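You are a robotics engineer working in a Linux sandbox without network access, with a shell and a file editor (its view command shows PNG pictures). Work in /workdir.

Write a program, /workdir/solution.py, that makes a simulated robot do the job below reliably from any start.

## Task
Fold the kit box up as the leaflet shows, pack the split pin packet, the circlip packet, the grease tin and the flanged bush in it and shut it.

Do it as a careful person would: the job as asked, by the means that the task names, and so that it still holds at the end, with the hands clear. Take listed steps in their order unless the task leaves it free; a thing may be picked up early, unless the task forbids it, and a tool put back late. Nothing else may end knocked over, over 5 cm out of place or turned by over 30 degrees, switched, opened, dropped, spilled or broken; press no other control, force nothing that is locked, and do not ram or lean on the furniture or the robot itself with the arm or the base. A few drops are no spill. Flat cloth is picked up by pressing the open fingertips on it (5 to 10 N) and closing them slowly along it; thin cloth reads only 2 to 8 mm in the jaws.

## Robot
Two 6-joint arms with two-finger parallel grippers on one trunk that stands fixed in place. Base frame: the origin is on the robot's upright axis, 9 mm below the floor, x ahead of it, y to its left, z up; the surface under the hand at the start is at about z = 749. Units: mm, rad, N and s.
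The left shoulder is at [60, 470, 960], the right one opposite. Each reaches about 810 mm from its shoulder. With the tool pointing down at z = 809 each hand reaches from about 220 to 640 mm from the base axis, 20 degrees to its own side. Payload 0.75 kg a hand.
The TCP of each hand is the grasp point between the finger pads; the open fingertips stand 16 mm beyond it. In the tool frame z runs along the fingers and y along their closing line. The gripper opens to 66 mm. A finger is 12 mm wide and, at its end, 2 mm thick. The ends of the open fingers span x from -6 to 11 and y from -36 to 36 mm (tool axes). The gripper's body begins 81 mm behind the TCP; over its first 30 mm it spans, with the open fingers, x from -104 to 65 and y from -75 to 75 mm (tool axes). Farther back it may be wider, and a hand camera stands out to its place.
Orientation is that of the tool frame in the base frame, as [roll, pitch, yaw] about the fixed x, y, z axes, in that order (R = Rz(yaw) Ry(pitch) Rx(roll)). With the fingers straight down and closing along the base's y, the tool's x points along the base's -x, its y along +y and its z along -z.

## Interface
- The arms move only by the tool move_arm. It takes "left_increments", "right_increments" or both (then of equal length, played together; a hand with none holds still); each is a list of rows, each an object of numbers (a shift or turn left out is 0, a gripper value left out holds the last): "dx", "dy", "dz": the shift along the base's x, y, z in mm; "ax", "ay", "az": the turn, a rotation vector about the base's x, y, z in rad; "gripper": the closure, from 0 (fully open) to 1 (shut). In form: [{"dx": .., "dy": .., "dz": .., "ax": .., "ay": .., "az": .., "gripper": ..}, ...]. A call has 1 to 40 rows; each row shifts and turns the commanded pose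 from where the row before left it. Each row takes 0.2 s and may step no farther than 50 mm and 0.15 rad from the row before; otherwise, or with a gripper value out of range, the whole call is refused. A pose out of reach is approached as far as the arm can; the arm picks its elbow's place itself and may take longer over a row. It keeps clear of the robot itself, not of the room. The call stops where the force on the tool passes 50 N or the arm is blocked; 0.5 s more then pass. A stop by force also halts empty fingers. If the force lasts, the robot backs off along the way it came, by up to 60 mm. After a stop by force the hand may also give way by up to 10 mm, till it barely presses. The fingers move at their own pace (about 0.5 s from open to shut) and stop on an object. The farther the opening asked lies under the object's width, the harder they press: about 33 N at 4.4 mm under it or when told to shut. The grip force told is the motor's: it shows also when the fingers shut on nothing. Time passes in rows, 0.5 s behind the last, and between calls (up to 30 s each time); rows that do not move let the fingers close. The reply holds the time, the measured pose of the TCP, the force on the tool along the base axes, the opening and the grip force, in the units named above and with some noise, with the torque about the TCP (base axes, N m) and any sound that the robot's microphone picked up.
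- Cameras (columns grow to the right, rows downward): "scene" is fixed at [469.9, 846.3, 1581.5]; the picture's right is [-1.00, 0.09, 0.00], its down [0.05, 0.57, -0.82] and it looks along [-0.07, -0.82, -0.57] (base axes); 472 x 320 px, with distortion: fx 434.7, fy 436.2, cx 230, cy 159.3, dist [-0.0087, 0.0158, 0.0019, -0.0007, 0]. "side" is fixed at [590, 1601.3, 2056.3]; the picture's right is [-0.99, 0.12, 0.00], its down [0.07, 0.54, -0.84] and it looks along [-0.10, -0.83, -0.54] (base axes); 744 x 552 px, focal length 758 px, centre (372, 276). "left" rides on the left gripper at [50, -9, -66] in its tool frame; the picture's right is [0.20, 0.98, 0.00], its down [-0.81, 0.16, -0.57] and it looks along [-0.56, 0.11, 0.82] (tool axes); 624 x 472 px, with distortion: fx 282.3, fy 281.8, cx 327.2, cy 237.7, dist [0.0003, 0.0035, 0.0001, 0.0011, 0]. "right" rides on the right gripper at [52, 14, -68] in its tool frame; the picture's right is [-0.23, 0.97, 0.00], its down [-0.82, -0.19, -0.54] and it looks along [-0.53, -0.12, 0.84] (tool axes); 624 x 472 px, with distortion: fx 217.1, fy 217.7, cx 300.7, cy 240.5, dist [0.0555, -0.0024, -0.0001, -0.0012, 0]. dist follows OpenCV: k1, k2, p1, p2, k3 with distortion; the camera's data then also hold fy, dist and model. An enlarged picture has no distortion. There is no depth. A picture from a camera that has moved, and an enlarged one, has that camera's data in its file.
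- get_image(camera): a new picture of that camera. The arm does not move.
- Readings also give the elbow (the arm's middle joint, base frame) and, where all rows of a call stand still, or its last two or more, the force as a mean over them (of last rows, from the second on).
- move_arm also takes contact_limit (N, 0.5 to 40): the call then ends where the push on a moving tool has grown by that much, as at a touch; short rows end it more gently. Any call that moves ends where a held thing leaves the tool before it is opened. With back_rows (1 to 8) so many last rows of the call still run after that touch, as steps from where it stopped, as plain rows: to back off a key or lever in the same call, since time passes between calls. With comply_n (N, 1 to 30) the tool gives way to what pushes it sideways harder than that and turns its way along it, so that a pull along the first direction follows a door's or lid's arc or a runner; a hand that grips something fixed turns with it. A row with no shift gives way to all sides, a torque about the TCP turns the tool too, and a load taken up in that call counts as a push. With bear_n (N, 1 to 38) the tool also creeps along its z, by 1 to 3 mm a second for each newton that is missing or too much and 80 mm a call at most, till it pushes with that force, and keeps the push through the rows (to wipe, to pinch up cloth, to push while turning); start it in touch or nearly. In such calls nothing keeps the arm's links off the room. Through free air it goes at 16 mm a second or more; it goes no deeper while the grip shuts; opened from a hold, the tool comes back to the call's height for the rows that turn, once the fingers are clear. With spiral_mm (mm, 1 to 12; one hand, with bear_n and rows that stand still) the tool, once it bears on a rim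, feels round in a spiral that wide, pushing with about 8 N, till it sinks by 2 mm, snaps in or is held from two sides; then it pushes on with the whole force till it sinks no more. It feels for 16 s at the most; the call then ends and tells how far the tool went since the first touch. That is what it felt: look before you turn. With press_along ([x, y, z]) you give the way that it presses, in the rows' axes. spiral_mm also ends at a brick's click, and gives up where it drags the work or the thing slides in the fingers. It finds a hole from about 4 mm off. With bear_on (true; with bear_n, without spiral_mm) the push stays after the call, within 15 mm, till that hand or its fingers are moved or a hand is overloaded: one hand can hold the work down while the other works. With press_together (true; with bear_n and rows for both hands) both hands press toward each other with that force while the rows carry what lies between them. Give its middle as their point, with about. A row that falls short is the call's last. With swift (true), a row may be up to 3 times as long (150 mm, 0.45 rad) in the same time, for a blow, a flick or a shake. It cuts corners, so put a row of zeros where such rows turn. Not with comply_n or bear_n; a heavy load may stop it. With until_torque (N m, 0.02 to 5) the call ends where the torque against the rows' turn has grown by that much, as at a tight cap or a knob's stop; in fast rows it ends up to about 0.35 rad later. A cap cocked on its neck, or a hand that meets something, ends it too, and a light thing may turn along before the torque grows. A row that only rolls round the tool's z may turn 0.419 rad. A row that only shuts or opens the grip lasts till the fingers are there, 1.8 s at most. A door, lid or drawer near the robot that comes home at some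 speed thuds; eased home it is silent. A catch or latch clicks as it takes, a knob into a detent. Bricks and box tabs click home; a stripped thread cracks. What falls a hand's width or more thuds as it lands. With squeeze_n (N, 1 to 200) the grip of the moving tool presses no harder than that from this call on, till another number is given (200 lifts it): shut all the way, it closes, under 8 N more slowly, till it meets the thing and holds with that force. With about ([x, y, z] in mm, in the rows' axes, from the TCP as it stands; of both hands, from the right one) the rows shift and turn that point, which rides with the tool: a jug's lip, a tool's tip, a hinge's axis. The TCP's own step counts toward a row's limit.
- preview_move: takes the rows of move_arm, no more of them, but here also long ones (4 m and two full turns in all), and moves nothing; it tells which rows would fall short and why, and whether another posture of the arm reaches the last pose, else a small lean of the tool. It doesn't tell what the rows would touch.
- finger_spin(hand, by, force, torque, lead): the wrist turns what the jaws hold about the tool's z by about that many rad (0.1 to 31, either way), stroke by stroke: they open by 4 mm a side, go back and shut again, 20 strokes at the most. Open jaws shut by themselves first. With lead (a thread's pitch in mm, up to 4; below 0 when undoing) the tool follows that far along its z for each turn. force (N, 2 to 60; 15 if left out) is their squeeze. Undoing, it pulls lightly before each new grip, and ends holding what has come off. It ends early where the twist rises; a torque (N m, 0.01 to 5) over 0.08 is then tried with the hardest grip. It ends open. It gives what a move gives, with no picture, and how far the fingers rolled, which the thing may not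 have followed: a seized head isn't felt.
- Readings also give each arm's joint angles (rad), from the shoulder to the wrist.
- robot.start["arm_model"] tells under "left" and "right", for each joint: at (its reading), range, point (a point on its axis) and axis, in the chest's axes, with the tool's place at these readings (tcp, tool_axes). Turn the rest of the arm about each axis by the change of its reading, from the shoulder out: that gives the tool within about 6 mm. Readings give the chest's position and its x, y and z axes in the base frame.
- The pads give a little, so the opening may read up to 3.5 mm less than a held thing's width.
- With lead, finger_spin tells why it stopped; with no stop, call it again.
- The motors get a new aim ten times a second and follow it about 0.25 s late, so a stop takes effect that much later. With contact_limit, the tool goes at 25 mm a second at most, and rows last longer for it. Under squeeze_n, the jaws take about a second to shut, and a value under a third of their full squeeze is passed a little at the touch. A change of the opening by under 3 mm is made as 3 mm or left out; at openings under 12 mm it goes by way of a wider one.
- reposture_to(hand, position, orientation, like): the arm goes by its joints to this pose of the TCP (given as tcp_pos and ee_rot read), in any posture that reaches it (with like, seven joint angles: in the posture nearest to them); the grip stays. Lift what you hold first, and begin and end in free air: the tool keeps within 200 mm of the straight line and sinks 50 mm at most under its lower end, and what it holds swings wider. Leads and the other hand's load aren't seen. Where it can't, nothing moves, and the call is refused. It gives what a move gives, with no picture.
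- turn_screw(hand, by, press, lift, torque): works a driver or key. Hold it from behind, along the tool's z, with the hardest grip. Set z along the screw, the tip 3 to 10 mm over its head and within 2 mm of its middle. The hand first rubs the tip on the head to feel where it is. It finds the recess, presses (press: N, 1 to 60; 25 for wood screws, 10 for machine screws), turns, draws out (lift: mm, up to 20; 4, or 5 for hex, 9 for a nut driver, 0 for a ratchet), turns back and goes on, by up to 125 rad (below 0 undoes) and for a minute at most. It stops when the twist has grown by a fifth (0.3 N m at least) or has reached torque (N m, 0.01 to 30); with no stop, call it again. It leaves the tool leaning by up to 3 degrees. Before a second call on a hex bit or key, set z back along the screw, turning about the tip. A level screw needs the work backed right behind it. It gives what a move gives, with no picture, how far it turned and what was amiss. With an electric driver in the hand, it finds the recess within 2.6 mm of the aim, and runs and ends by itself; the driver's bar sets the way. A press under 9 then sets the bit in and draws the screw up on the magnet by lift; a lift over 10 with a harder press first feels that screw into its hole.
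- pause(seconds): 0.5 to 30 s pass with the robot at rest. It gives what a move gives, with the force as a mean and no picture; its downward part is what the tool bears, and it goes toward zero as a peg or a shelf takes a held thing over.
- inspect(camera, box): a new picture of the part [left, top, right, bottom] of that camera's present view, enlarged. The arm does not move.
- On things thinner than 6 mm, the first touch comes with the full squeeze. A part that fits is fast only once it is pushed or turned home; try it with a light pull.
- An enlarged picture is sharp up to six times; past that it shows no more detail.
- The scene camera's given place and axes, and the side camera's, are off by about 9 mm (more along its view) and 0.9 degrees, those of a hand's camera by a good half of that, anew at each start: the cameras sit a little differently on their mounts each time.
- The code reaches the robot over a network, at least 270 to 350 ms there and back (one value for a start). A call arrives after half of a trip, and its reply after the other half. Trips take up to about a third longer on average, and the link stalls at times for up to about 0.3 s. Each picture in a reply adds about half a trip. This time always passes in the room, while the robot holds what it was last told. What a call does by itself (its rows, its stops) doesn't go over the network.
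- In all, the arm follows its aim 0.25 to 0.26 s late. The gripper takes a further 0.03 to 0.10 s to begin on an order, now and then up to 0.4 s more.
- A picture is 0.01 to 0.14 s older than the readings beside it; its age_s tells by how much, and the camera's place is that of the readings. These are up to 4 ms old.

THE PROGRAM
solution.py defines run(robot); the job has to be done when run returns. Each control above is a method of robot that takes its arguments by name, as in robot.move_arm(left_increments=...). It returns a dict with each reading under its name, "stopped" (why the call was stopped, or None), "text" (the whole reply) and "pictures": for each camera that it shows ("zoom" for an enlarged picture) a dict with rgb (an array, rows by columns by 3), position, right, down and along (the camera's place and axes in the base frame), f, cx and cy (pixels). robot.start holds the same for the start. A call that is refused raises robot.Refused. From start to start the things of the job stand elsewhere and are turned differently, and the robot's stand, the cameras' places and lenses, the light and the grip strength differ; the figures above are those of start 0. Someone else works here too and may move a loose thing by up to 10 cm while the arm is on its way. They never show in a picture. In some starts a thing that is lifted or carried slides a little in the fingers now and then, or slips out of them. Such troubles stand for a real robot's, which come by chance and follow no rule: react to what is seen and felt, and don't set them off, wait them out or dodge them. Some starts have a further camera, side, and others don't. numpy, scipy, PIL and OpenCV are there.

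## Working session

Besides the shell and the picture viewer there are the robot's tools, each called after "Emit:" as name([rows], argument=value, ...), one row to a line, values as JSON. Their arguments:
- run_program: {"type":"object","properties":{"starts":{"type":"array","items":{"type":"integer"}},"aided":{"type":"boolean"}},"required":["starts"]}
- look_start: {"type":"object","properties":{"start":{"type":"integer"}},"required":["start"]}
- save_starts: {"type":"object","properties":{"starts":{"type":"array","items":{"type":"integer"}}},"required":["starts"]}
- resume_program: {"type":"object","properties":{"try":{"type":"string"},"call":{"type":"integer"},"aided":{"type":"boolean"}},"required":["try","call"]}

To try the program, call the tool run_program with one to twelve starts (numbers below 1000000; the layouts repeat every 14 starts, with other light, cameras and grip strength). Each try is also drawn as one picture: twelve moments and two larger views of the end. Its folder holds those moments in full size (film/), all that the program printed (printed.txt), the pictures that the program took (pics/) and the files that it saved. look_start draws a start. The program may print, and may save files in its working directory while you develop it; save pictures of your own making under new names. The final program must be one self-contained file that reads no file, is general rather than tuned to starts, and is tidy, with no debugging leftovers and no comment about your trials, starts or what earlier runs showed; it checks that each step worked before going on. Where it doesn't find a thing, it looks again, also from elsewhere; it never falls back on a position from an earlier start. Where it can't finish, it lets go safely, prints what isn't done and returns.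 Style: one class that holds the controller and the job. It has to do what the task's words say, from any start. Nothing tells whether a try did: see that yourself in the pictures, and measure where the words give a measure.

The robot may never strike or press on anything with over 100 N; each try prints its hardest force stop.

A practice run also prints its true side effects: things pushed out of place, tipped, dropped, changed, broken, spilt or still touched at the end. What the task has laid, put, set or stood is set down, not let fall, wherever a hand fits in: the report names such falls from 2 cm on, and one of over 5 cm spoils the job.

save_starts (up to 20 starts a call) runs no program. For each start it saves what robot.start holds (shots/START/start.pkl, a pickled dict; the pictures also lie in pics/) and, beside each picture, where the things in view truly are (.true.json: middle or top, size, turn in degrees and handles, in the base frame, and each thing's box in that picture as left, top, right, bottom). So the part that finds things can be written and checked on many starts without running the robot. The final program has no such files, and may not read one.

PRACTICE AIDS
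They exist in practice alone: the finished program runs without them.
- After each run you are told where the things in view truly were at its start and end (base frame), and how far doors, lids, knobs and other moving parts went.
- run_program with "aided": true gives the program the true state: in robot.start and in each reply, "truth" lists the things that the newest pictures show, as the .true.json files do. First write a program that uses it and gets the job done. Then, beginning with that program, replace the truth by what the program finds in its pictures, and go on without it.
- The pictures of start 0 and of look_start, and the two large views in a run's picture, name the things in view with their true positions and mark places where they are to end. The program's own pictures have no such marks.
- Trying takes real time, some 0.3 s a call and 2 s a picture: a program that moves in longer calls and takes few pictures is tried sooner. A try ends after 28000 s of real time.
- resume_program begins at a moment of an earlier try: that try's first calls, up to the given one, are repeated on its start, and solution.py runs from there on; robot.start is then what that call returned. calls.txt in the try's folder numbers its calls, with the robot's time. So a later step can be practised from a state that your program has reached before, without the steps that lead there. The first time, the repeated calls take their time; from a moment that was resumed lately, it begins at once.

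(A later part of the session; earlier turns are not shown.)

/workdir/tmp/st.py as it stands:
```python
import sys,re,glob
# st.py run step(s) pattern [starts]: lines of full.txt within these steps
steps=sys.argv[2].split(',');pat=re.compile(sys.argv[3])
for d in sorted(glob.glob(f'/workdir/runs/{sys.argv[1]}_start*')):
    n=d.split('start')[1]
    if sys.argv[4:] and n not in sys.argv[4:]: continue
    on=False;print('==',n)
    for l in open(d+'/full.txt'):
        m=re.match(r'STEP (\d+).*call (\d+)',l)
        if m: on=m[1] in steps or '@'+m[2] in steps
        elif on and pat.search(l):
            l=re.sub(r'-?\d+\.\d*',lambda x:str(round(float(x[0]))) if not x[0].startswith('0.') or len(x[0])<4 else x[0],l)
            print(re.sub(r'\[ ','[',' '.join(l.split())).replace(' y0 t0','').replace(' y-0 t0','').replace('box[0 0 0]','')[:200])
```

```bash
cd /workdir; sed -n 850,1280p dev/job.py
```

```text
    def best_place(self, steps):
        """Where the box should lie for the first of these steps, and if it can be, for the next ones too."""
        action, wishes = steps[0][1:3]
        stuck = self.attempt in (2, 4) and not (self.parts or self.packed)
        best = self.rehearse(action, self.box) + 2 - 20 * stuck - self.shortfall(self.box[None], wishes)[0] / 8, self.box
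        self.tried = [round(max(best[0], -99))]  # dev
        if best[0] > 6:
            return self.box
        boxes = np.array([pose(rz(rad(yaw)), (x, y, self.box[2, 3])) for x in range(230, 460, 12)
                          for y in range(-380, 0, 12) for yaw in range(-170, -84, 5)])
        cost = self.shortfall(boxes, wishes) + self.apart(boxes, self.box) / 25 + 60 * stuck * (self.apart(boxes, self.box) < 50)
        cost += sum(.25 * .75 ** k * np.minimum(self.shortfall(boxes, step[2]), 40) for k, step in enumerate(steps[1:5]))
        boxes, cost = boxes[cost < cost.min() + 110], cost[cost < cost.min() + 110]
        cost += self.crowding(boxes, 18) ** 2 / 8
        boxes, cost = boxes[cost.argsort()[:400]], np.sort(cost)[:400]
        cost += 3 * np.max([self.crowding(np.array([blend(self.box, box, share) for box in boxes]), 0) for share in (.3, .6)], 0)
        cost += np.random.default_rng(0).uniform(0, 4 * self.attempt, len(cost))
        least = cost.min()
        for count in range(20):
            box, loss = boxes[cost.argmin()], (cost.min() - least) / 8
            if best[0] > 6 - loss - count / 2 or np.isinf(loss):
                break
            room = self.rehearse(action, box)
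            self.tried.append((round(cost.min()), round(max(room, -99))))  # dev
            best = max(best, (min(room, 8) - loss, box), key=lambda entry: entry[0])
            cost[self.apart(boxes, box) < 20] = np.inf
        return best[1]

    @staticmethod
    def apart(boxes, box):
        return norm((boxes - box)[..., :2, 3], axis=-1) + 150 * norm((boxes - box)[..., :2, 0], axis=-1)

    def relocate(self, target):
        for _ in range(4):
            gap = self.apart(self.box, target)
            if gap < 12:
                return
            self.note('move to', target[:2, 3], round(deg(heading(target))), self.tried)
            self.clear(LEFT)
            if max(self.fold['side', 1], self.fold['side', -1], self.fold['wing', 1]) > 60:
                self.carry(target)
            else:
                self.shift(target)
                if self.apart(self.box, target) > max(.6 * gap, 25):
                    self.fold_wing(('wing', 1))

    def map_things(self, tray=True):
        """The points that the hands keep clear of."""
        self.things = put(self.leaflet, [LEAFLET * [x, up, up] for x in np.linspace(-1, 1, 19) for up in np.linspace(0, 1, 14)])
        if tray:
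            filled = np.r_[border(TRAY, 10)[0] + 9 * EZ, lattice([(-84, 84), (-102, 102), (18, 18)], 21)]
            self.things = np.r_[self.things, put(self.tray, filled)]

    def survey(self):
        """Calibrates the arms and the cameras on the flat blank, and finds the tray and the leaflet."""
        shots, zero, mount = [self.shoot(hand) for hand in HANDS], dict(self.zero), dict(self.mount)
        self.swing(LEFT, self.rest[LEFT])
        for left in (2, 1, 0):
            try:
                self.find_blank()
                self.take_stock(shots + self.calibrate())
                break
            except RuntimeError as error:
                if not left:
                    raise
                print(f'survey: {error}')
                self.zero, self.mount = dict(zero), dict(mount)
                shots = list(self.look_round())
        self.find_rests()
        for camera in list(self.fixed):
            shot = self.shoot(camera, put(self.box, (0, 50, 0)), 240)
            if self.align(shot, .04):
                self.fixed[camera] = shot['pose']
            else:
                print('no fit', camera)  # dev
                del self.fixed[camera]

    def look_round(self):
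        for hand, side in HANDS.items():
            for waist in (1, .6, .2):
                self.swing(hand, np.array([side * waist, -.2, 1.5, 0, 1.75, 0]))
                yield self.shoot(hand)
            self.swing(hand, self.rest[hand])

    def find_rests(self):
        """Turns each resting arm out of the fixed cameras' view of the box."""
        marks, eyes = put(self.box, lattice([(-150, 150), (-170, 290), (0, 0)], 60)), [eye[:3, 3] for eye in self.fixed.values()]
        for hand, side in HANDS.items():
            options = []
            for waist in np.linspace(self.rest[hand][0], -.25 * side, 4):
                q = np.r_[waist, self.rest[hand][1:]]
                cloud = self.arm_cloud(hand, q)[:, None]
                hidden = sum((norm(np.cross(cloud - eye, unit(marks - eye)), axis=2).min(0) < 40).mean() for eye in eyes)
                if not options or self.room(hand, q, OPEN, self.things, ())[0] > 30:
                    options.append((hidden + .05 * len(options), q))
            self.rest[hand] = min(options, key=lambda option: option[0])[1]
            self.swing(hand, self.rest[hand])

    def take_stock(self, shots):
        for shot in shots:
            shot['pose'] = self.tip_at(shot['name'], shot['q']) @ inv(TIP) @ self.mount[shot['name']]
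        taken = [(put(self.box, (0, y, 0)), 185) for y in (-100, 0, 100, 200)]
        self.leaflet, self.tray = self.find_leaflet(shots), self.find_tray(shots, self.box, 550, taken)
        if self.leaflet is None or self.tray is None:
            raise RuntimeError('the tray or the leaflet is not to be seen')
        self.edge = pose(rz(heading(self.box + self.tray + self.leaflet)), put(self.box, (0, -178, 0)))
        self.parts, self.packed = [], {}
        self.map_things()

    # ------------------------------------------------------------------ packing

    def parts_on(self, where, shot):
        """The parts that a picture shows in the box, on the tray, or on the tray and the bench round it."""
        ground, outside = raised(self.tray, TRAY_FLOOR), (np.abs(GRID) - TRAY)[..., :2].max(2)
        zones = [outside < 2]
        if where == 'box':
            ground, zones = raised(self.box, CARD), [(np.abs(GRID - 3 * EY) < (99, 65, 1)).all(2)]
        elif where == 'bench':
            card = cv2.resize(cv2.dilate(self.shadow(shot, self.fold).astype('u1'), disc(1)), shot['free'].shape[::-1])
            shot, zones = dict(shot, free=shot['free'] * (1 - card)), [outside < 9, outside > -7]
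        parts = [dict(part, where=where) for part in self.find_parts(shot, ground, zones)]
        return [part for part in parts if part['frame'][0, 3] > 190 and self.margins(part['frame'][None], np.zeros((1, 3)))['leaflet'] > 10]

    def hover(self, hand, place, distance, view=0):
        """A picture of a place from above; the views differ in how the hand is turned."""
        def path(lean, roll):
            return [pose(self.pointing(hand, place, lean, 0, roll), place) @ pose(place=(distance / 6, 0, -distance))]
        self.clear(OTHER[hand])
        options = ranked(costs(range(0, 41, 5), .2), costs(range(-90, 91, 30), .06, (0, 60, -60)[view % 3]))
        self.reach(hand, path(*self.choose(hand, path, options))[0], OPEN, 0)
        return self.shoot(hand)

    @staticmethod
    def near(part, others, gap=15):
        return [other for other in others if norm((other['frame'] - part['frame'])[:2, 3]) < gap]

    def nearest(self, place):
        return min(HANDS, key=lambda hand: norm(place - self.shoulder[hand]))

    def scan(self):
        """Finds the parts that are still to be packed: on the tray, on the bench or astray in the box."""
        place, missing = self.tray[:3, 3], len(SLOTS) - len(self.packed)
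        shot = self.hover(self.nearest(place), place, 290, self.attempt)
        self.log('scan', [shot])
        tray = self.find_tray([shot], self.tray, 300)
        self.tray = self.tray if tray is None else tray
        parts = sorted(self.parts_on('tray', shot), key=lambda part: (not part['round'], norm(part['frame'][:2, 3])))
        if len(parts) < missing:
            between = .6 * place + .4 * self.box[:3, 3]
            astray = [part for part in self.parts_on('bench', self.hover(self.nearest(between), between, 290, self.attempt))
                      + self.parts_on('bench', shot) if not self.near(part, parts, 25)]
            parts += sorted(astray, key=lambda part: norm(part['frame'][:3, 3] - between))[:1]
            inside = self.parts_on('box', self.hover(RIGHT, self.box[:3, 3], 220, self.attempt))
            parts[:0] = [part for part in inside if len(inside) > len(self.packed) and not self.near(part, self.packed_parts())]
        self.parts = parts[:missing]
        if not parts:
            raise RuntimeError('no part is to be seen')
        self.note('scan', round(self.share, 2), [(part['frame'][:2, 3].round(), part['sides'].round(), part['round'], part['where']) for part in self.parts])

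    def packed_parts(self):
        return [dict(part, frame=self.box @ part['frame']) for part in self.packed.values()]

    @staticmethod
    def part_cloud(part):
        ring = border(part['sides'] / 2, 4)[0]
        return put(part['frame'], (unit(ring) * part['sides'][1] / 2 if part['round'] else ring) + PART_HEIGHT * EZ)

    def ferry(self, part, hands):
        """The hand, and its poses, that best take a part from where it lies to a free place in the box."""
        others = [self.part_cloud(other) for other in self.parts[1:] + self.packed_parts()]
        card, plans, spare = np.concatenate([self.card_cloud(), *others]), [], self.spare
        free = [slot for slot in range(len(SLOTS)) if slot not in self.packed]
        free = [slot for slot in free if (slot < 2) == part['round']] or free
        places = {(slot, shift): abs(shift) / 9 + slot % 2 * (6 if slot < 2 else 0)
                  for slot in free for shift in ((0,) if slot < 2 else (0, 9, 18, -9))}

        def opening(skew):
            return min((part['sides'][0] + 12) / np.cos(rad(skew)) + abs(skew) / 6, OPEN)

        def take(twist, skew, tilt, lean):
            tip = part['frame'] @ pose(rz(rad(twist + skew))) @ held((0, 0, 0), tilt, 1, lean)
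            ends = put(inv(self.tray) @ tip, [(x, y * opening(skew), 0) for x in (-6, 6) for y in (-.5, .5)])
            outside = (np.abs(ends) - TRAY)[:, :2].max(1)
            ground = np.where((-11 < outside) & (outside < 20), 11, TRAY_FLOOR)
            tip = raised(tip, max((ground + 2 - ends[:, 2]).max(), 5))
            return [tip, backed(tip, 90), raised(tip, 70)]

        def leave(place, twist, tilt, lean):
            spot = np.r_[SLOTS[place[0]], CARD] + place[1] * EY
            tip = self.box @ pose(rz(rad(twist)), spot) @ held((0, 0, 7 + abs(tilt) / 4), tilt, 1, lean)
            return [tip, raised(tip, 70)]
        twists, skews = (range(0, 360, 30), (0,)) if part['round'] else ((0, 180), (-12, 0, 12))
        grips = ranked(costs(twists), costs(skews, .3), costs(range(-15, 16, 5), .6), costs(range(-40, 41, 5), .2))
        grips = [(cost, grip) for cost, grip in grips
                 if take(*grip)[0][2, 3] - self.box[2, 3] + .38 * abs(grip[2]) - .07 * abs(grip[3]) < TRAY_FLOOR + PART_HEIGHT - 1]
        for hand in hands:
            self.spare, rigid = 18, self.arm_cloud(OTHER[hand], self.rest[OTHER[hand]])
            try:
                _, skew, tilt, lean = first = self.choose(hand, take, grips, opening(0), rigid, card)
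                turns = (0, -15, 15, -30, 30, -45, 45) if part['round'] else (0, -6, 6)
                options = ranked(places, {half + twist + skew / 4: abs(twist) / turns[-1] for half in (0, 180) for twist in turns},
                                 costs(range(tilt - 10, tilt + 11, 5), .5, tilt), costs(range(lean - 20, lean + 21, 5), .3, lean))
                last = self.choose(hand, leave, options, opening(0) - 4, rigid, card, 0)
            except RuntimeError:
                continue
            start, end = take(*first)[0], leave(*last)[0]
            low = put(end @ inv(start) @ part['frame'], border(part['sides'] / 2, 10)[0])[:, 2].min() - self.box[2, 3] - CARD
            plans.append((self.spare - np.abs(first[1:]) @ (.3, .6, .2), self.spare, hand, start, raised(end, -low), opening(skew), skew, last[0][0]))
        if not plans:
            raise RuntimeError('no hand can take the part to the box')
        _, least, *plan = max(plans, key=lambda plan: plan[0])
        self.spare = min(spare, least)
        return plan

    def holds(self, hand):
        return self.now[hand + '_gripper_width'] > 10

    def grasp(self, hand, part, take, width, skew):
        """Shuts the fingers on a part; one that is caught askew is turned where it lies and taken anew."""
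        self.reach(hand, raised(take, 25), width, 0)
        self.move(hand, take, speed=30, free=False)
        self.move(hand, width=0, free=False)
        self.wait(1)
        self.tell('grip', hand)
        caught = self.now[hand + '_gripper_width']
        if skew and caught > part['sides'][0] + 3.5:
            angle = np.sign(skew) * min(2.6 * (caught + 2 - part['sides'][0]), 28)
            self.move(hand, pose(rz(rad(angle)) @ take[:3, :3], take[:3, 3]), speed=20, free=False)
            if self.now[hand + '_gripper_width'] > caught - 4:
                self.move(hand, width=width, free=False)
            self.move(hand, take, speed=20, free=False)
            self.move(hand, width=0, free=False)
            self.wait(1)
            self.tell('grip', hand)

    def transfer(self, hand, take, leave):
        """Lays a part down at a pose given in the box; if the hand does not get down there, it brings the part back."""
        for target in (self.box @ leave, take):
            if self.holds(hand):
                self.move(hand, raised(self.wanted(hand), 30), speed=50, push=(0, 0, 0), free=False)
            if self.holds(hand):
                self.reach(hand, raised(target, 55), 0, 15)
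            if self.holds(hand) and target is not take:
                self.look()
                target = self.box @ leave
                self.move(hand, raised(target, 50))
            if not self.holds(hand):
                raise RuntimeError('the part is not in the fingers')
            self.move(hand, target, speed=25, push=-2 * EZ)
            self.tell('laid', hand)
            if (self.tip(hand) - target)[2, 3] < 12:
                break
        self.move(hand, width=self.now[hand + '_gripper_width'] + 8, push=(0, 0, 0), free=False)
        self.move(hand, raised(target, 75), speed=60)
        if target is take:
            raise RuntimeError('the part did not go into the box')

    def draw_near(self, part):
        """Drags a part by its top toward the nearer hand."""
        start = put(part['frame'], (0, 0, PART_HEIGHT + 3))
        hand = self.nearest(start)
        end = start + 110 * unit((self.shoulder[hand] - start) * [1, 1, 0])
        if part['where'] == 'tray':
            end = put(self.tray, np.clip(put(inv(self.tray), end), np.r_[50 - TRAY[:2], 0], np.r_[TRAY[:2] - 50, 50]))

        def path(lean, roll):
            tips = [pose(self.pointing(hand, start, lean, 0, roll), place) for place in (start, end)]
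            return [*tips, raised(tips[0], 50)]
        self.clear(OTHER[hand])
        tips = path(*self.choose(hand, path, ranked(costs(range(0, 61, 10), .1), costs((0, 180))), 20, card=self.card_cloud()))
        self.press(hand, tips[0], 20, 4)
        self.move(hand, tips[1], speed=40)
        self.tell('drawn', hand)
        self.lift(hand)

    def topple(self, hand, part):
        """Tips a part that stands on edge over till it falls flat."""
        def path(twist, side, lean):
            edge = part['frame'] @ pose(rz(rad(twist))) @ pose(place=9 * side * EX)
            tips = [edge @ pose(ry(rad(side * tilt))) @ held((-9 * side, 0, 28), 0, 1, lean) for tilt in (0, 20, 40)]
            return [*tips, backed(tips[-1], 60), raised(tips[0], 50)]
        tips = path(*self.choose(hand, path, ranked(costs((0, 180)), FLIPS, costs(range(-40, 41, 10), .2)), 40, card=self.card_cloud()))
        self.squeeze = 8
        self.reach(hand, tips[0], 50)
        self.move(hand, width=0, free=False)
        self.move(hand, *tips[1:3], speed=25, free=False)
        self.move(hand, width=28, free=False)
        self.move(hand, tips[3], speed=40)

    def pack(self):
        part = self.parts[0]
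        if part['where'] == 'box' and self.attempt > 2:
            return self.count_in(part, min(set(range(len(SLOTS))) - set(self.packed),
                                           key=lambda slot: norm(put(self.box, (*SLOTS[slot], 0)) - part['frame'][:3, 3])))
        self.map_things(tray=False)
        try:
            hand, take, *_ = self.ferry(part, HANDS)
        except RuntimeError:
            if self.dry or part['where'] == 'box':
                raise
            self.parts = []
            return self.draw_near(part)
        if self.dry:
            return
        self.clear(OTHER[hand])
        self.squeeze = 12 if part['round'] else 9
        self.reach(hand, backed(take, 90), OPEN, 0)
        shot = self.shoot(hand)
        self.log('near', [shot])
        near = self.near(part, self.parts_on(part['where'], shot), 25)
        if not near and self.attempt < 2:
            raise RuntimeError('the part is not where it was')
        near = near or [part]
        if near[0]['whole'] and near[0]['sides'][0] < 26 and self.attempt < 4:
            self.parts = []
            return self.topple(hand, near[0])
        if near[0]['whole']:
            part = dict(near[0], round=part['round'], frame=pose(part['frame'][:3, :3], near[0]['frame'][:3, 3]) if part['round'] else near[0]['frame'])
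        self.note('part', part['frame'][:2, 3], part['sides'], near[0]['whole'])
        hand, take, leave, width, skew, slot = self.ferry(part, [hand])
        self.grasp(hand, part, take, width, skew)
        leave = inv(self.box) @ leave
        self.transfer(hand, take, leave)
        self.move(hand, width=OPEN)
        shot, part = self.shoot(hand), dict(part, frame=self.box @ leave @ inv(take) @ part['frame'])
        self.log('laid', [shot])
        near = self.near(part, self.parts_on('box', shot), 20) or self.near(part, self.parts_on('box', self.hover(RIGHT, self.box[:3, 3], 220)), 20)
        if not near:
            raise RuntimeError('the part is not seen in the box')
        self.note('seen', put(inv(self.box), near[0]['frame'][:3, 3]), near[0]['sides'])
        self.count_in(dict(part, frame=near[0]['frame']), slot)

    def count_in(self, part, slot):
        self.packed, self.parts = {**self.packed, slot: dict(part, frame=inv(self.box) @ part['frame'])}, self.parts[1:]

    # ------------------------------------------------------------------ the whole job

    def let_go(self):
        """Frees the hands, last the one that holds the box down."""
        for hand in sorted(HANDS, key=self.pressing):
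            width = min(self.now[hand + '_gripper_width'] + (15 if self.fast or hand == LEFT else OPEN), OPEN)
            for way in (backed(raised(self.tip(hand), 25), 35), raised(self.tip(hand), 50)):
                try:
                    self.move(hand, self.tip(hand), push=(0, 0, 0), free=False)
                    self.move(hand, raised(self.wanted(hand), 5), width=width, free=False)
                    self.move(hand, way, speed=40)
                    break
                except (RuntimeError, self.robot.Refused) as error:
                    print(f'letting go: {error}')

    def review(self):
        """Takes the hands away and sees anew how the box stands."""
        self.let_go()
        self.parts = []
        self.map_things()
        with contextlib.suppress(RuntimeError):
            self.look()
        for hand in HANDS:
            self.clear(hand)
        shots = self.glance() + [self.hover(RIGHT, put(self.box, (0, 60, 30)), 240)]
        self.refit(shots)
        self.check_lock()

    def work(self):
        """Goes on with the first step that is not done, and returns the names of those left."""
        steps, tries, upset = self.steps(), [], False
        while True:
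            try:
                if upset:
                    self.review()
                left = [step for step in steps if not step[3]()]
                if not left or tries.count(left[0][0]) == 8:
                    return [step[0] for step in left]
                name, action = left[0][:2]
                self.attempt, upset = tries.count(name), False
                tries.append(name)
                self.begin(steps.index(left[0]), name)
                if action is type(self).pack and not self.parts:
                    self.scan()
                self.relocate(self.best_place(left))
                action(self)
                self.map_things()
            except (RuntimeError, ValueError, self.robot.Refused) as error:
                print(f'{tries[-1]}: {error}')
                if upset:
                    return [step[0] for step in steps if not step[3]()]
                upset = True

    def run(self):
        left = ['find the box, the tray and the leaflet']
        try:
            self.survey()
            left = self.work()
            if left:
                self.let_go()
            for hand in HANDS:
                self.clear(hand)
        except (RuntimeError, self.robot.Refused) as error:
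            print(error)
        print('Not done: ' + ', '.join(left) if left else 'The box is folded, packed and shut.')

    def steps(self):
        """The job: for each step its name, its action, where it wants the box, and its check."""
        def panel(name, action, angle, *wishes):
            return (f"fold the {'right' if name[1] > 0 else 'left'} {name[0]}", lambda job: action(job, name), wishes,
                    lambda: self.fold[name] > angle and (name[0] != 'side' or name in self.squared))
        kind = type(self)
        return [
            panel(('side', 1), kind.fold_side, 68, ('platform', 150, 10, 225), ('platform', 146, -128, 190), (RIGHT, 0, 0, -500)),
            panel(('side', -1), kind.fold_side, 68, (RIGHT, -150, 0, -565), ('tray', -150, 0, 40), ('platform', 110, -128, 190)),
            panel(('back ear', 1), kind.fold_ear, 62, ('platform', 110, 68, 280), ('platform', -80, -100, 280), (LEFT, -80, -100, -650)),
            panel(('back ear', -1), kind.fold_ear, 62, (RIGHT, -110, 68, -530), ('platform', -80, -100, 290), (LEFT, -80, -100, -650)),
            panel(('front ear', 1), kind.fold_ear, 62, ('platform', 110, -68, 272), (LEFT, -80, -100, -670)),
            panel(('front ear', -1), kind.fold_ear, 62, (RIGHT, -110, -68, -530), ('platform', -40, -160, 280), (LEFT, -80, -160, -650)),
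            ('crease the front wall', kind.start_front,
             [('platform', 96, -165, 194), ('platform', -120, -200, 280), ('edge', 0, -175, 0), (RIGHT, 0, -145, -565), (LEFT, -85, -150, -675)],
             lambda: sum(self.fold[name] for name in FRONT) > 24),
            ('lock the front wall', kind.fold_front,
             [('platform', 96, -165, 198), ('platform', -120, -200, 245), (LEFT, -80, 0, -750), (RIGHT, 40, -70, -540)],
             lambda: 'front' in self.fast),
            panel(('wing', 1), kind.fold_wing, 87, ('platform', 138, 200, 260), (RIGHT, 0, 200, -440), ('leaflet', 138, 200, 70)),
            panel(('wing', -1), kind.fold_wing, 87, (RIGHT, -138, 200, -560), ('tray', -138, 200, 40), ('leaflet', -138, 200, 70)),
            ('raise the back wall', kind.raise_back,
             [(RIGHT, 0, 294, -560), ('leaflet', 0, 294, 70), (LEFT, -100, 0, -690), (LEFT, -400, 0, -740)],
             lambda: self.fold['back'] + self.fold['lid'] > 33),
            *[(f'pack part {count} of 4', kind.pack, [(LEFT, 0, 0, -670)] * (norm(self.tray[:2, 3] - self.shoulder[RIGHT][:2]) > 640).item(),
               lambda count=count: len(self.packed) >= count) for count in (1, 2, 3, 4)],
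            ('shut the lid', kind.shut, [(LEFT, -55, -63, -680), ('platform', -55, -180, 230), (RIGHT, 0, 200, -520)],
             lambda: self.fold['back'] + self.fold['lid'] > 174)]
```

```bash
cd /workdir; python tmp/st.py 094 0 . 216 | cut -c1-230 | head -120
```

```text
== 216
move to [362 -272] -105 [-99, (18, 18)]
choose r ((0, 40), 0, 0, 0) 18
[71] dragged: box[-6 78 0] y4 t0 | r [-19 128 2] e[-1 2 -1] F[0 -5 14] w66 g0
[77] look 0.84: box[-1 0 0]
move to [362 -272] -105 [-99, (18, 18)]
choose r ((0, 40), 0, 0, 0) 18
[83] dragged: box[-1 1 0] | r [-12 48 2] e[-3 -1 -1] F[0 -4 6] w66 g0
[89] look 0.78: 
choose r (1, 0, 0) 18
[93] down:  | r [109 186 0 ] e[0 -1 -2] F[1 -3 10] w66 g0
[95] caught:  | r [108 187 0] e[0 0 -2] F[3 -2 21] w59 g7
[96] raised:  Rw=6 | r [108 187 2] e[0 0 -2] F[8 -1 22] w58 g10
[97] prised: box[-7 1 0] y-1 t0 Rw=23 | r [104 186 8] e[-3 0 -2] F[8 0 21] w57 g10
[98] prised: box[-11 1 0] y-1 t0 Rw=51 | r [95 186 17] e[-6 -1 -2] F[10 -1 28] w52 g7
[106] look 0.67: box[-1 0 0] Rw=23
choose r (1, 0, 0, 10) limits 15
[113] pinched: box[-4 1 0] y1 t0 Rw=77 | r [99 189 32] e[-2 2 2] F[4 -3 5] w2 g27
[114] bent: box[-3 0 0] Rw=136 | r [73 187 22] e[-4 0 2] F[3 -1 4] w2 g27
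[121] look 0.65:  Rw=78
choose r (1, 0, 0) 18
[125] stood:  | r [81 187 13] e[-1 0 -2] F[4 -2 14] w65 g0
[127] flat: box[-1 0 0] Rw=172 | r [62 187 4] e[2 0 0] F[-1 2 14] w21 g2
[133] look 0.72:  Rw=100
move to [362 -272] -105 [-99, (18, 18)]
choose r (('wing', 1), 0, 1, 0) 18
[139] carried: box[26 13 0] y32 t0 | r [7 221 30] e[2 1 1] F[4 -2 1] w2 g17
[144] look 0.69: 
choose r (1, 0, 0) 18
[148] down:  | r [124 -4 1] e[2 -4 -1] F[0 -1 10] w66 g0
[150] caught: box[3 0 0] | r [124 -3 1] e[2 -3 -1 ] F[3 -3 29] w58 g6
[151] raised: box[2 0 0] y-1 t0 Rs=5 | r [123 -3 3 ] e[1 -3 -1 ] F[8 -3 26] w57 g10
[152] prised: box[-2 3 0] y-2 t0 Rs=0 | r [114 -3 8] e[-6 -3 -2] F[2 0 12] w48 g0
[153] prised: box[-2 3 0] y-2 t0 | r [109 -3 16] e[-6 -3 -5] F[7 1 22] w46 g0
[161] look 0.81: 
choose r (1, 0, 0) 18
[164] down:  | r [124 -3 1] e[2 -3 -1] F[2 0 19] w66 g0
[166] caught: box[2 1 0] | r [125 -2 1] e[4 -2 -1] F[5 -2 29] w55 g0
[169] down: box[1 1 0] | r [121 -2 1] e[-1 -2 -1 ] F[1 -1 6] w66 g0
[171] caught: box[-1 1 0] | r [121 -1 1 ] e[-1 -1 -1] F[0 -1 19] w57 g3
[172] raised: box[-2 2 0] y-1 t0 Rs=4 | r [120 -1 3 ] e[-2 -1 -1] F[7 -1 21] w55 g16
[173] prised: box[-5 3 0] y-1 t0 Rs=0 | r [116 -2 8] e[-4 -2 -3] F[6 0 21] w48 g0
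[174] prised: box[-6 3 0] y-2 t0 | r [110 -2 16] e[-4 -2 -4] F[8 0 23] w46 g0
[182] look 0.82: 
move to [338 -284] -95 [0, (19, 18)]
choose r (('wing', 1), 0, -1, 0) 18
[189] carried: box[26 -26 0] y13 t0 Rw=94 | r [79 177 31] e[0 -1 2] F[-1 1 0] w2 g17
[194] look 0.75: box[-1 0 0]
choose r (-1, 0, 0) 18
[200] down: box[-1 0 0] | r [124 -3 1 ] e[2 -3 -1] F[1 -2 20] w65 g0
[202] caught: box[2 1 0] | r [123 -3 1] e[1 -3 -1] F[0 0 20] w58 g5
[203] raised: box[1 1 0] Rs=4 | r [122 -3 3] e[0 -3 -1] F[9 -5 25] w58 g12
[204] prised: box[0 2 0] y-1 t0 Rs=1 | r [115 -3 8] e[-5 -3 -3] F[6 -3 20] w48 g0
[205] prised: box[-1 2 0] y-1 t0 | r [110 -3 16] e[-5 -3 -4] F[8 0 25] w46 g0
[213] look 0.76: box[0 1 0]
choose r (-1, 0, 0) 18
[218] down: box[0 1 0] | r [122 1 1] e[0 1 -1] F[-1 1 1] w66 g0
[220] caught: box[-1 0 0] | r [121 1 1] e[0 1 -1] F[2 1 20] w57 g2
[221] raised: box[-1 1 0] Rs=5 | r [121 1 3] e[-1 1 -1] F[5 0 23] w56 g10
[222] prised: box[-5 1 0] y-1 t0 Rs=0 | r [115 0 8] e[-6 0 -2] F[5 0 18] w49 g0
[223] prised: box[-6 2 0] y-1 t0 | r [109 -1 16] e[-6 -1 -4] F[8 0 23] w46 g0
[231] look 0.80: 
move to [374 -272] -115 [0, (16, 17)]
choose r (('wing', 1), 0, 1, -15) 18
[238] carried: box[-9 26 0] y-17 t0 Rw=91 | r [139 178 30] e[-2 -1 1 ] F[-1 3 0] w2 g17
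[243] look 0.71: 
choose r (-1, 0, 0) 18
[249] down:  | r [121 1 1 ] e[0 1 0] F[0 -1 4] w66 g0
[251] caught: box[1 0 0] | r [122 2 1] e[1 2 -1] F[1 0 18] w56 g1
[254] down: box[1 -2 0] | r [122 -1 1] e[0 -1 -1 ] F[0 0 2] w66 g0
[256] caught: box[1 -2 0] | r [122 0 1 ] e[0 0 -1] F[1 -2 20] w57 g3
[257] raised: box[-1 -1 0] Rs=5 | r [122 0 3] e[0 0 -1] F[6 0 17] w55 g15
[258] prised: box[-5 1 0] y-1 t0 Rs=0 | r [116 0 8 ] e[-4 0 -2] F[5 1 16] w48 g0
[259] prised: box[-6 0 0] y-1 t0 | r [110 -1 16] e[-5 -1 -4] F[8 0 24] w46 g0
[267] look 0.78: box[0 1 0]
ERROR SystemError('enough') [('run', 7), ('go', 129), ('work', 1226), ('begin', 127)]
```

```bash
cd /workdir; cat dev/dbg.py; cat tmp/drv_dev.py; cat tmp/st.py
```

```text
"""Development helpers: state snapshots for resume_program, truth printing."""
import pickle,numpy as np,cv2,os,glob
from core import *
np.set_printoptions(suppress=True,linewidth=200,precision=1)
NAMES={'front wall':'front','wall top':'top','inner wall':'inner','back wall':'back','lid':'lid','lid flap':'flap'}
for w,s in HANDS.items():
    NAMES.update({w+' side':('side',s),w+' front ear':('front ear',s),w+' back ear':('back ear',s),w+' lid wing':('wing',s)})
def short(k): return k if isinstance(k,str) else 'LR'[k[1]>0]+''.join(w[0] for w in k[0].split())
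class Spy:
    def __init__(s,robot): s.r=robot;s.start=robot.start;s.Refused=robot.Refused;s.n=0;s.last=robot.start;s.trace=[]
    def __getattr__(s,name):
        def f(**k):
            s.n+=1;s.last=getattr(s.r,name)(**k)
            s.trace.append((s.n,name,{a:b for a,b in s.last.items() if a!='pictures'}))
            for a in s.last['text'].splitlines():
                if any(w in a.lower() for w in('sound','hear','micro','click','thud')): print('  SOUND',s.n,a[:200])
            return s.last
        return f
class Dbg:
    def truth(s): return {t['name']:t for t in s.robot.last.get('truth',[])}
    def true_fold(s): return {NAMES[n[8:]]:t['now'] for n,t in s.truth().items() if n[8:] in NAMES}
    def true_box(s):
        b=s.truth().get('kit box');return None if b is None else pose(rz(rad(b['yaw'])),np.array(b['centre'])-[0,0,1.5])
    def note(s,*a):
        if not s.dry or s.__dict__.get('loud'): print('  ',*a)
    def tell(s,tag,*hands):
        if s.dry: return
        o=f'[{s.robot.n}] {tag}:';b=s.truth().get('kit box')
        if b: d=inv(s.box)@s.__dict__.get("off",np.eye(4))@s.true_box();o+=' box%s y%.0f t%s'%(d[:3,3].round().astype(int),deg(np.arctan2(d[1,0],d[0,0])),b['tilt'])
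        old=s.__dict__.setdefault('told',{});new={k:v for k,v in s.true_fold().items() if abs(v-old.get(k,0))>1.5};old.update(new)
        o+=' '+' '.join(f'{short(k)}={v:.0f}' for k,v in sorted(new.items(),key=lambda x:short(x[0])))
        for h in hands: o+=f" | {h[0]} {put(inv(s.box),s.tip(h)[:3,3])} e{s.box[:3,:3].T@(s.tip(h)-s.wanted(h))[:3,3]} F{(s.box[:3,:3].T@s.now[h+'_force']).round().astype(int)} w{s.now[h+'_gripper_width']:.0f} g{s.now[h+'_grasp_force']:.0f}"
        print(' '.join(o.split()),flush=True)
    def mark(s,name):
        if s.dry: return
        pickle.dump(({k:v for k,v in s.__dict__.items() if k!='robot'},s.robot.n),open(f'state_{name}.pkl','wb'));print('MARK',name,s.robot.n,flush=True)
    @classmethod
    def restore(cls,robot,run,name):
        s=cls.__new__(cls);d,n=pickle.load(open(f'/workdir/runs/{run}/state_{name}.pkl','rb'));s.__dict__.update(d);s.robot=Spy(robot);s.robot.n=n;s.__dict__.pop('last',0);return s
    @classmethod
    def find(cls,robot,*runs):
        best=None
        for f in sum([glob.glob(f'/workdir/runs/{r}_start*/state_*.pkl') for r in runs],[]):
            if f.split('/')[-2].split('start')[1]!=os.getcwd().split('start')[-1] and 'start' in os.getcwd(): continue
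            now=pickle.load(open(f,'rb'))[0]['now'];e=abs(now['t']-robot.start['t'])/5+sum(norm(np.subtract(now[h+'_tcp_pos'],robot.start[h+'_tcp_pos'])) for h in HANDS)
            if best is None or e<best[0]: best=e,f
        print('  from',best);return cls.restore(robot,best[1].split('/')[-2],best[1].split('state_')[1][:-4])
    def snap(s,tag,cam='scene',at=(0,0,30),r=130):
        if s.dry: return
        sh=s.shoot(cam) if cam in HANDS else s.shoot(cam,put(s.box,at),r);cv2.imwrite(f'v{s.robot.n:03d}_{tag}.png',sh['rgb'][...,::-1]);return sh
    def at(s,p,z=(0,0,-1),y=(1,0,0)):
        z=unit(z);x=unit(np.cross(y,z));return s.box@pose(np.c_[x,np.cross(z,x),z],p)
    def to(s,h,T,width=None):
        q=s.joints_for(h,T,None);print('  q',h,np.round(q,2).tolist());s.swing(h,q,width)
    def play(s,tracks,free=True):
        super().play(tracks,free)
        if s.dry: return
        with open('lag.pkl','ab') as f:
            for h in tracks:
                q=s.joints(h);ax,pt,T=s.chain(h,q);J=np.cross(ax,(T@TIP)[:3,3]-pt)*1e-3
                pickle.dump(dict(n=s.robot.n,h=h,q=q,e=q-s.solve(h,s.aim[h],q)-s.lag_terms(h,q,0*q)@s.lag[h],d=s.drift[h].copy(),t=J@s.now[h+'_force'],p=s.push[h]),f)
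    def upright(s,h,p,bend=.6):
        P=put(s.box,p);d=s.box[:3,:3].T@unit((s.shoulder[h]-P)*[1,1,0])
        for a in range(0,80,3):
            z=lean(a,d)
            if s.joints_for(h,s.at(p,z,np.cross(d,EZ)),None)[2]>bend: return z,np.cross(d,EZ)
def guarded(f):
    def run(robot):
        import sys
        out=sys.stdout;sys.stdout=open('full.txt','w')
        inner(robot)
        sys.stdout.close();sys.stdout=out
        print(''.join([l[:160] for l in open('full.txt') if not l.startswith((' ','[','MARK','STEP','blank','calib'))][-4:]))
    def inner(robot):
        try: f(robot)
        except Exception as e:
            import traceback;print('ERROR',repr(e),[(x.name,x.lineno) for x in traceback.extract_tb(e.__traceback__)][1:])
    return run
def lean(a,d=(1,0,0)): return -np.cos(rad(a))*EZ-np.sin(rad(a))*unit(d)
from job import *
class X(Dbg,Job):
    trust=True
    def log(s,tag,shots,**k):
        S=[{**{a:b for a,b in x.items() if a not in('tan','hue','light','rgb','free')},'png':cv2.imencode('.png',np.dstack([x['rgb'],x['free'].astype('u1')]))[1]} for x in shots]
        pickle.dump(dict(shots=S,box=s.box,fold=dict(s.fold),tray=s.tray,things=s.truth(),off=s.__dict__.get('off'),**k),open(f'log_{s.robot.n:04d}_{tag}.pkl','wb'))
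    def shoot(s,*a,**k):
        sh=super().shoot(*a,**k);s.__dict__.setdefault('T',{}).update(s.truth());return sh
    def fine_box(s,T):
        F={NAMES[n[8:]]:t['now'] for n,t in T.items() if n[8:] in NAMES};fr=s.frames({**s.fold,**F});A=[];B=[]
        if 'kit box' in T: A.append((0,0));B.append(T['kit box']['centre'][:2])
        for n,t in T.items():
            k=NAMES.get(n[8:]);p=k
            while p and p!='floor' and p in F: p=PANELS[p][0]
            if k and p=='floor': A.append(put(fr[PANELS[k][0]],(*PANELS[k][1],1.5))[:2]);B.append(t['pivot'][:2])
        if len(A)<3: return None,F
        A=np.array(A)@[1,1j];B=np.array(B)@[1,1j];a=np.angle(((B-B.mean())*np.conj(A-A.mean())).sum());c=B.mean()-A.mean()*np.exp(1j*a)
        return pose(rz(a),(c.real,c.imag,s.box[2,3])),F
    def true_box(s):
        b=s.truth().get('kit box');return None if b is None else pose(rz(rad(b['yaw'])),(*b['centre'][:2],s.box[2,3]+b['centre'][2]-s.__dict__.setdefault('z0',b['centre'][2])))
    def anchor(s): s.off=s.box@inv(s.fine_box(s.T)[0]);s.true_box()
    def look(s,expect=(),place=None):
        s.fold.update(expect)
        if place is not None: s.box=place
        if s.dry: return
        shots=s.glance();B,F=s.fine_box(s.T);B=None if B is None else s.off@B
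        s.log('look',shots,expect=dict(expect),B=B,F=F)
        share=s.fit(shots,list(expect));s.judge('look %.2f'%share,B,F)
        if share<.18: raise RuntimeError('the box is not where it should be')
    def glance(s): s.T={};return super().glance()
    def refit(s,shots):
        B,F=s.fine_box(s.T);B=None if B is None else s.off@B
        s.log('review',shots,expect={},B=B,F=F);super().refit(shots);s.judge('review',B,F)
    def judge(s,o,B,F):
        if B is not None:
            d=inv(B)@s.box
            if s.apart(B,s.box)>5:
                o+=' BADPOSE %s %.1f'%(d[:2,3],deg(heading(d)))
                if not s.trust: s.box=B
        for k,v in F.items():
            if abs(v-s.fold[k])>6 and k not in s.fast:
                o+=' BAD %s %.0f/%.0f'%(short(k),s.fold[k],v)
                if not s.trust: s.fold[k]=v
        s.robot.last=dict(s.robot.last,truth=list(s.T.values()));s.tell(o)
    def begin(s,k,name):
        print('STEP',k,name,'t=%.0f'%s.now['t'],'call',s.robot.n,flush=True)
        pickle.dump(({k:v for k,v in s.__dict__.items() if k!='robot'},s.robot.n),open(f'state_{s.robot.n}.pkl','wb'))
        if k>=s.__dict__.get('last',99) or s.attempt>=s.__dict__.get('most',9): raise SystemError('enough')
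    def go(s):
        left=s.work()
        if left: print('FAILED',left[0]);return
        for h in HANDS: s.clear(h)
        s.mark('end');s.look();print('DONE',{short(k):round(v) for k,v in s.true_fold().items()})
R,L='right','left'
import sys,os;sys.path[:0]=['/workdir/dev']
from dbg import *
@guarded
def run(robot):
    s=X(Spy(robot));s.most=5
    if int(os.getcwd().split('start')[-1])%4==1: s.fixed.pop('side',0)
    s.survey(); s.anchor(); s.go()
import sys,re,glob
# st.py run step(s) pattern [starts]: lines of full.txt within these steps
steps=sys.argv[2].split(',');pat=re.compile(sys.argv[3])
for d in sorted(glob.glob(f'/workdir/runs/{sys.argv[1]}_start*')):
    n=d.split('start')[1]
    if sys.argv[4:] and n not in sys.argv[4:]: continue
    on=False;print('==',n)
    for l in open(d+'/full.txt'):
        m=re.match(r'STEP (\d+).*call (\d+)',l)
        if m: on=m[1] in steps or '@'+m[2] in steps
        elif on and pat.search(l):
            l=re.sub(r'-?\d+\.\d*',lambda x:str(round(float(x[0]))) if not x[0].startswith('0.') or len(x[0])<4 else x[0],l)
            print(re.sub(r'\[ ','[',' '.join(l.split())).replace(' y0 t0','').replace(' y-0 t0','').replace('box[0 0 0]','')[:200])
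```

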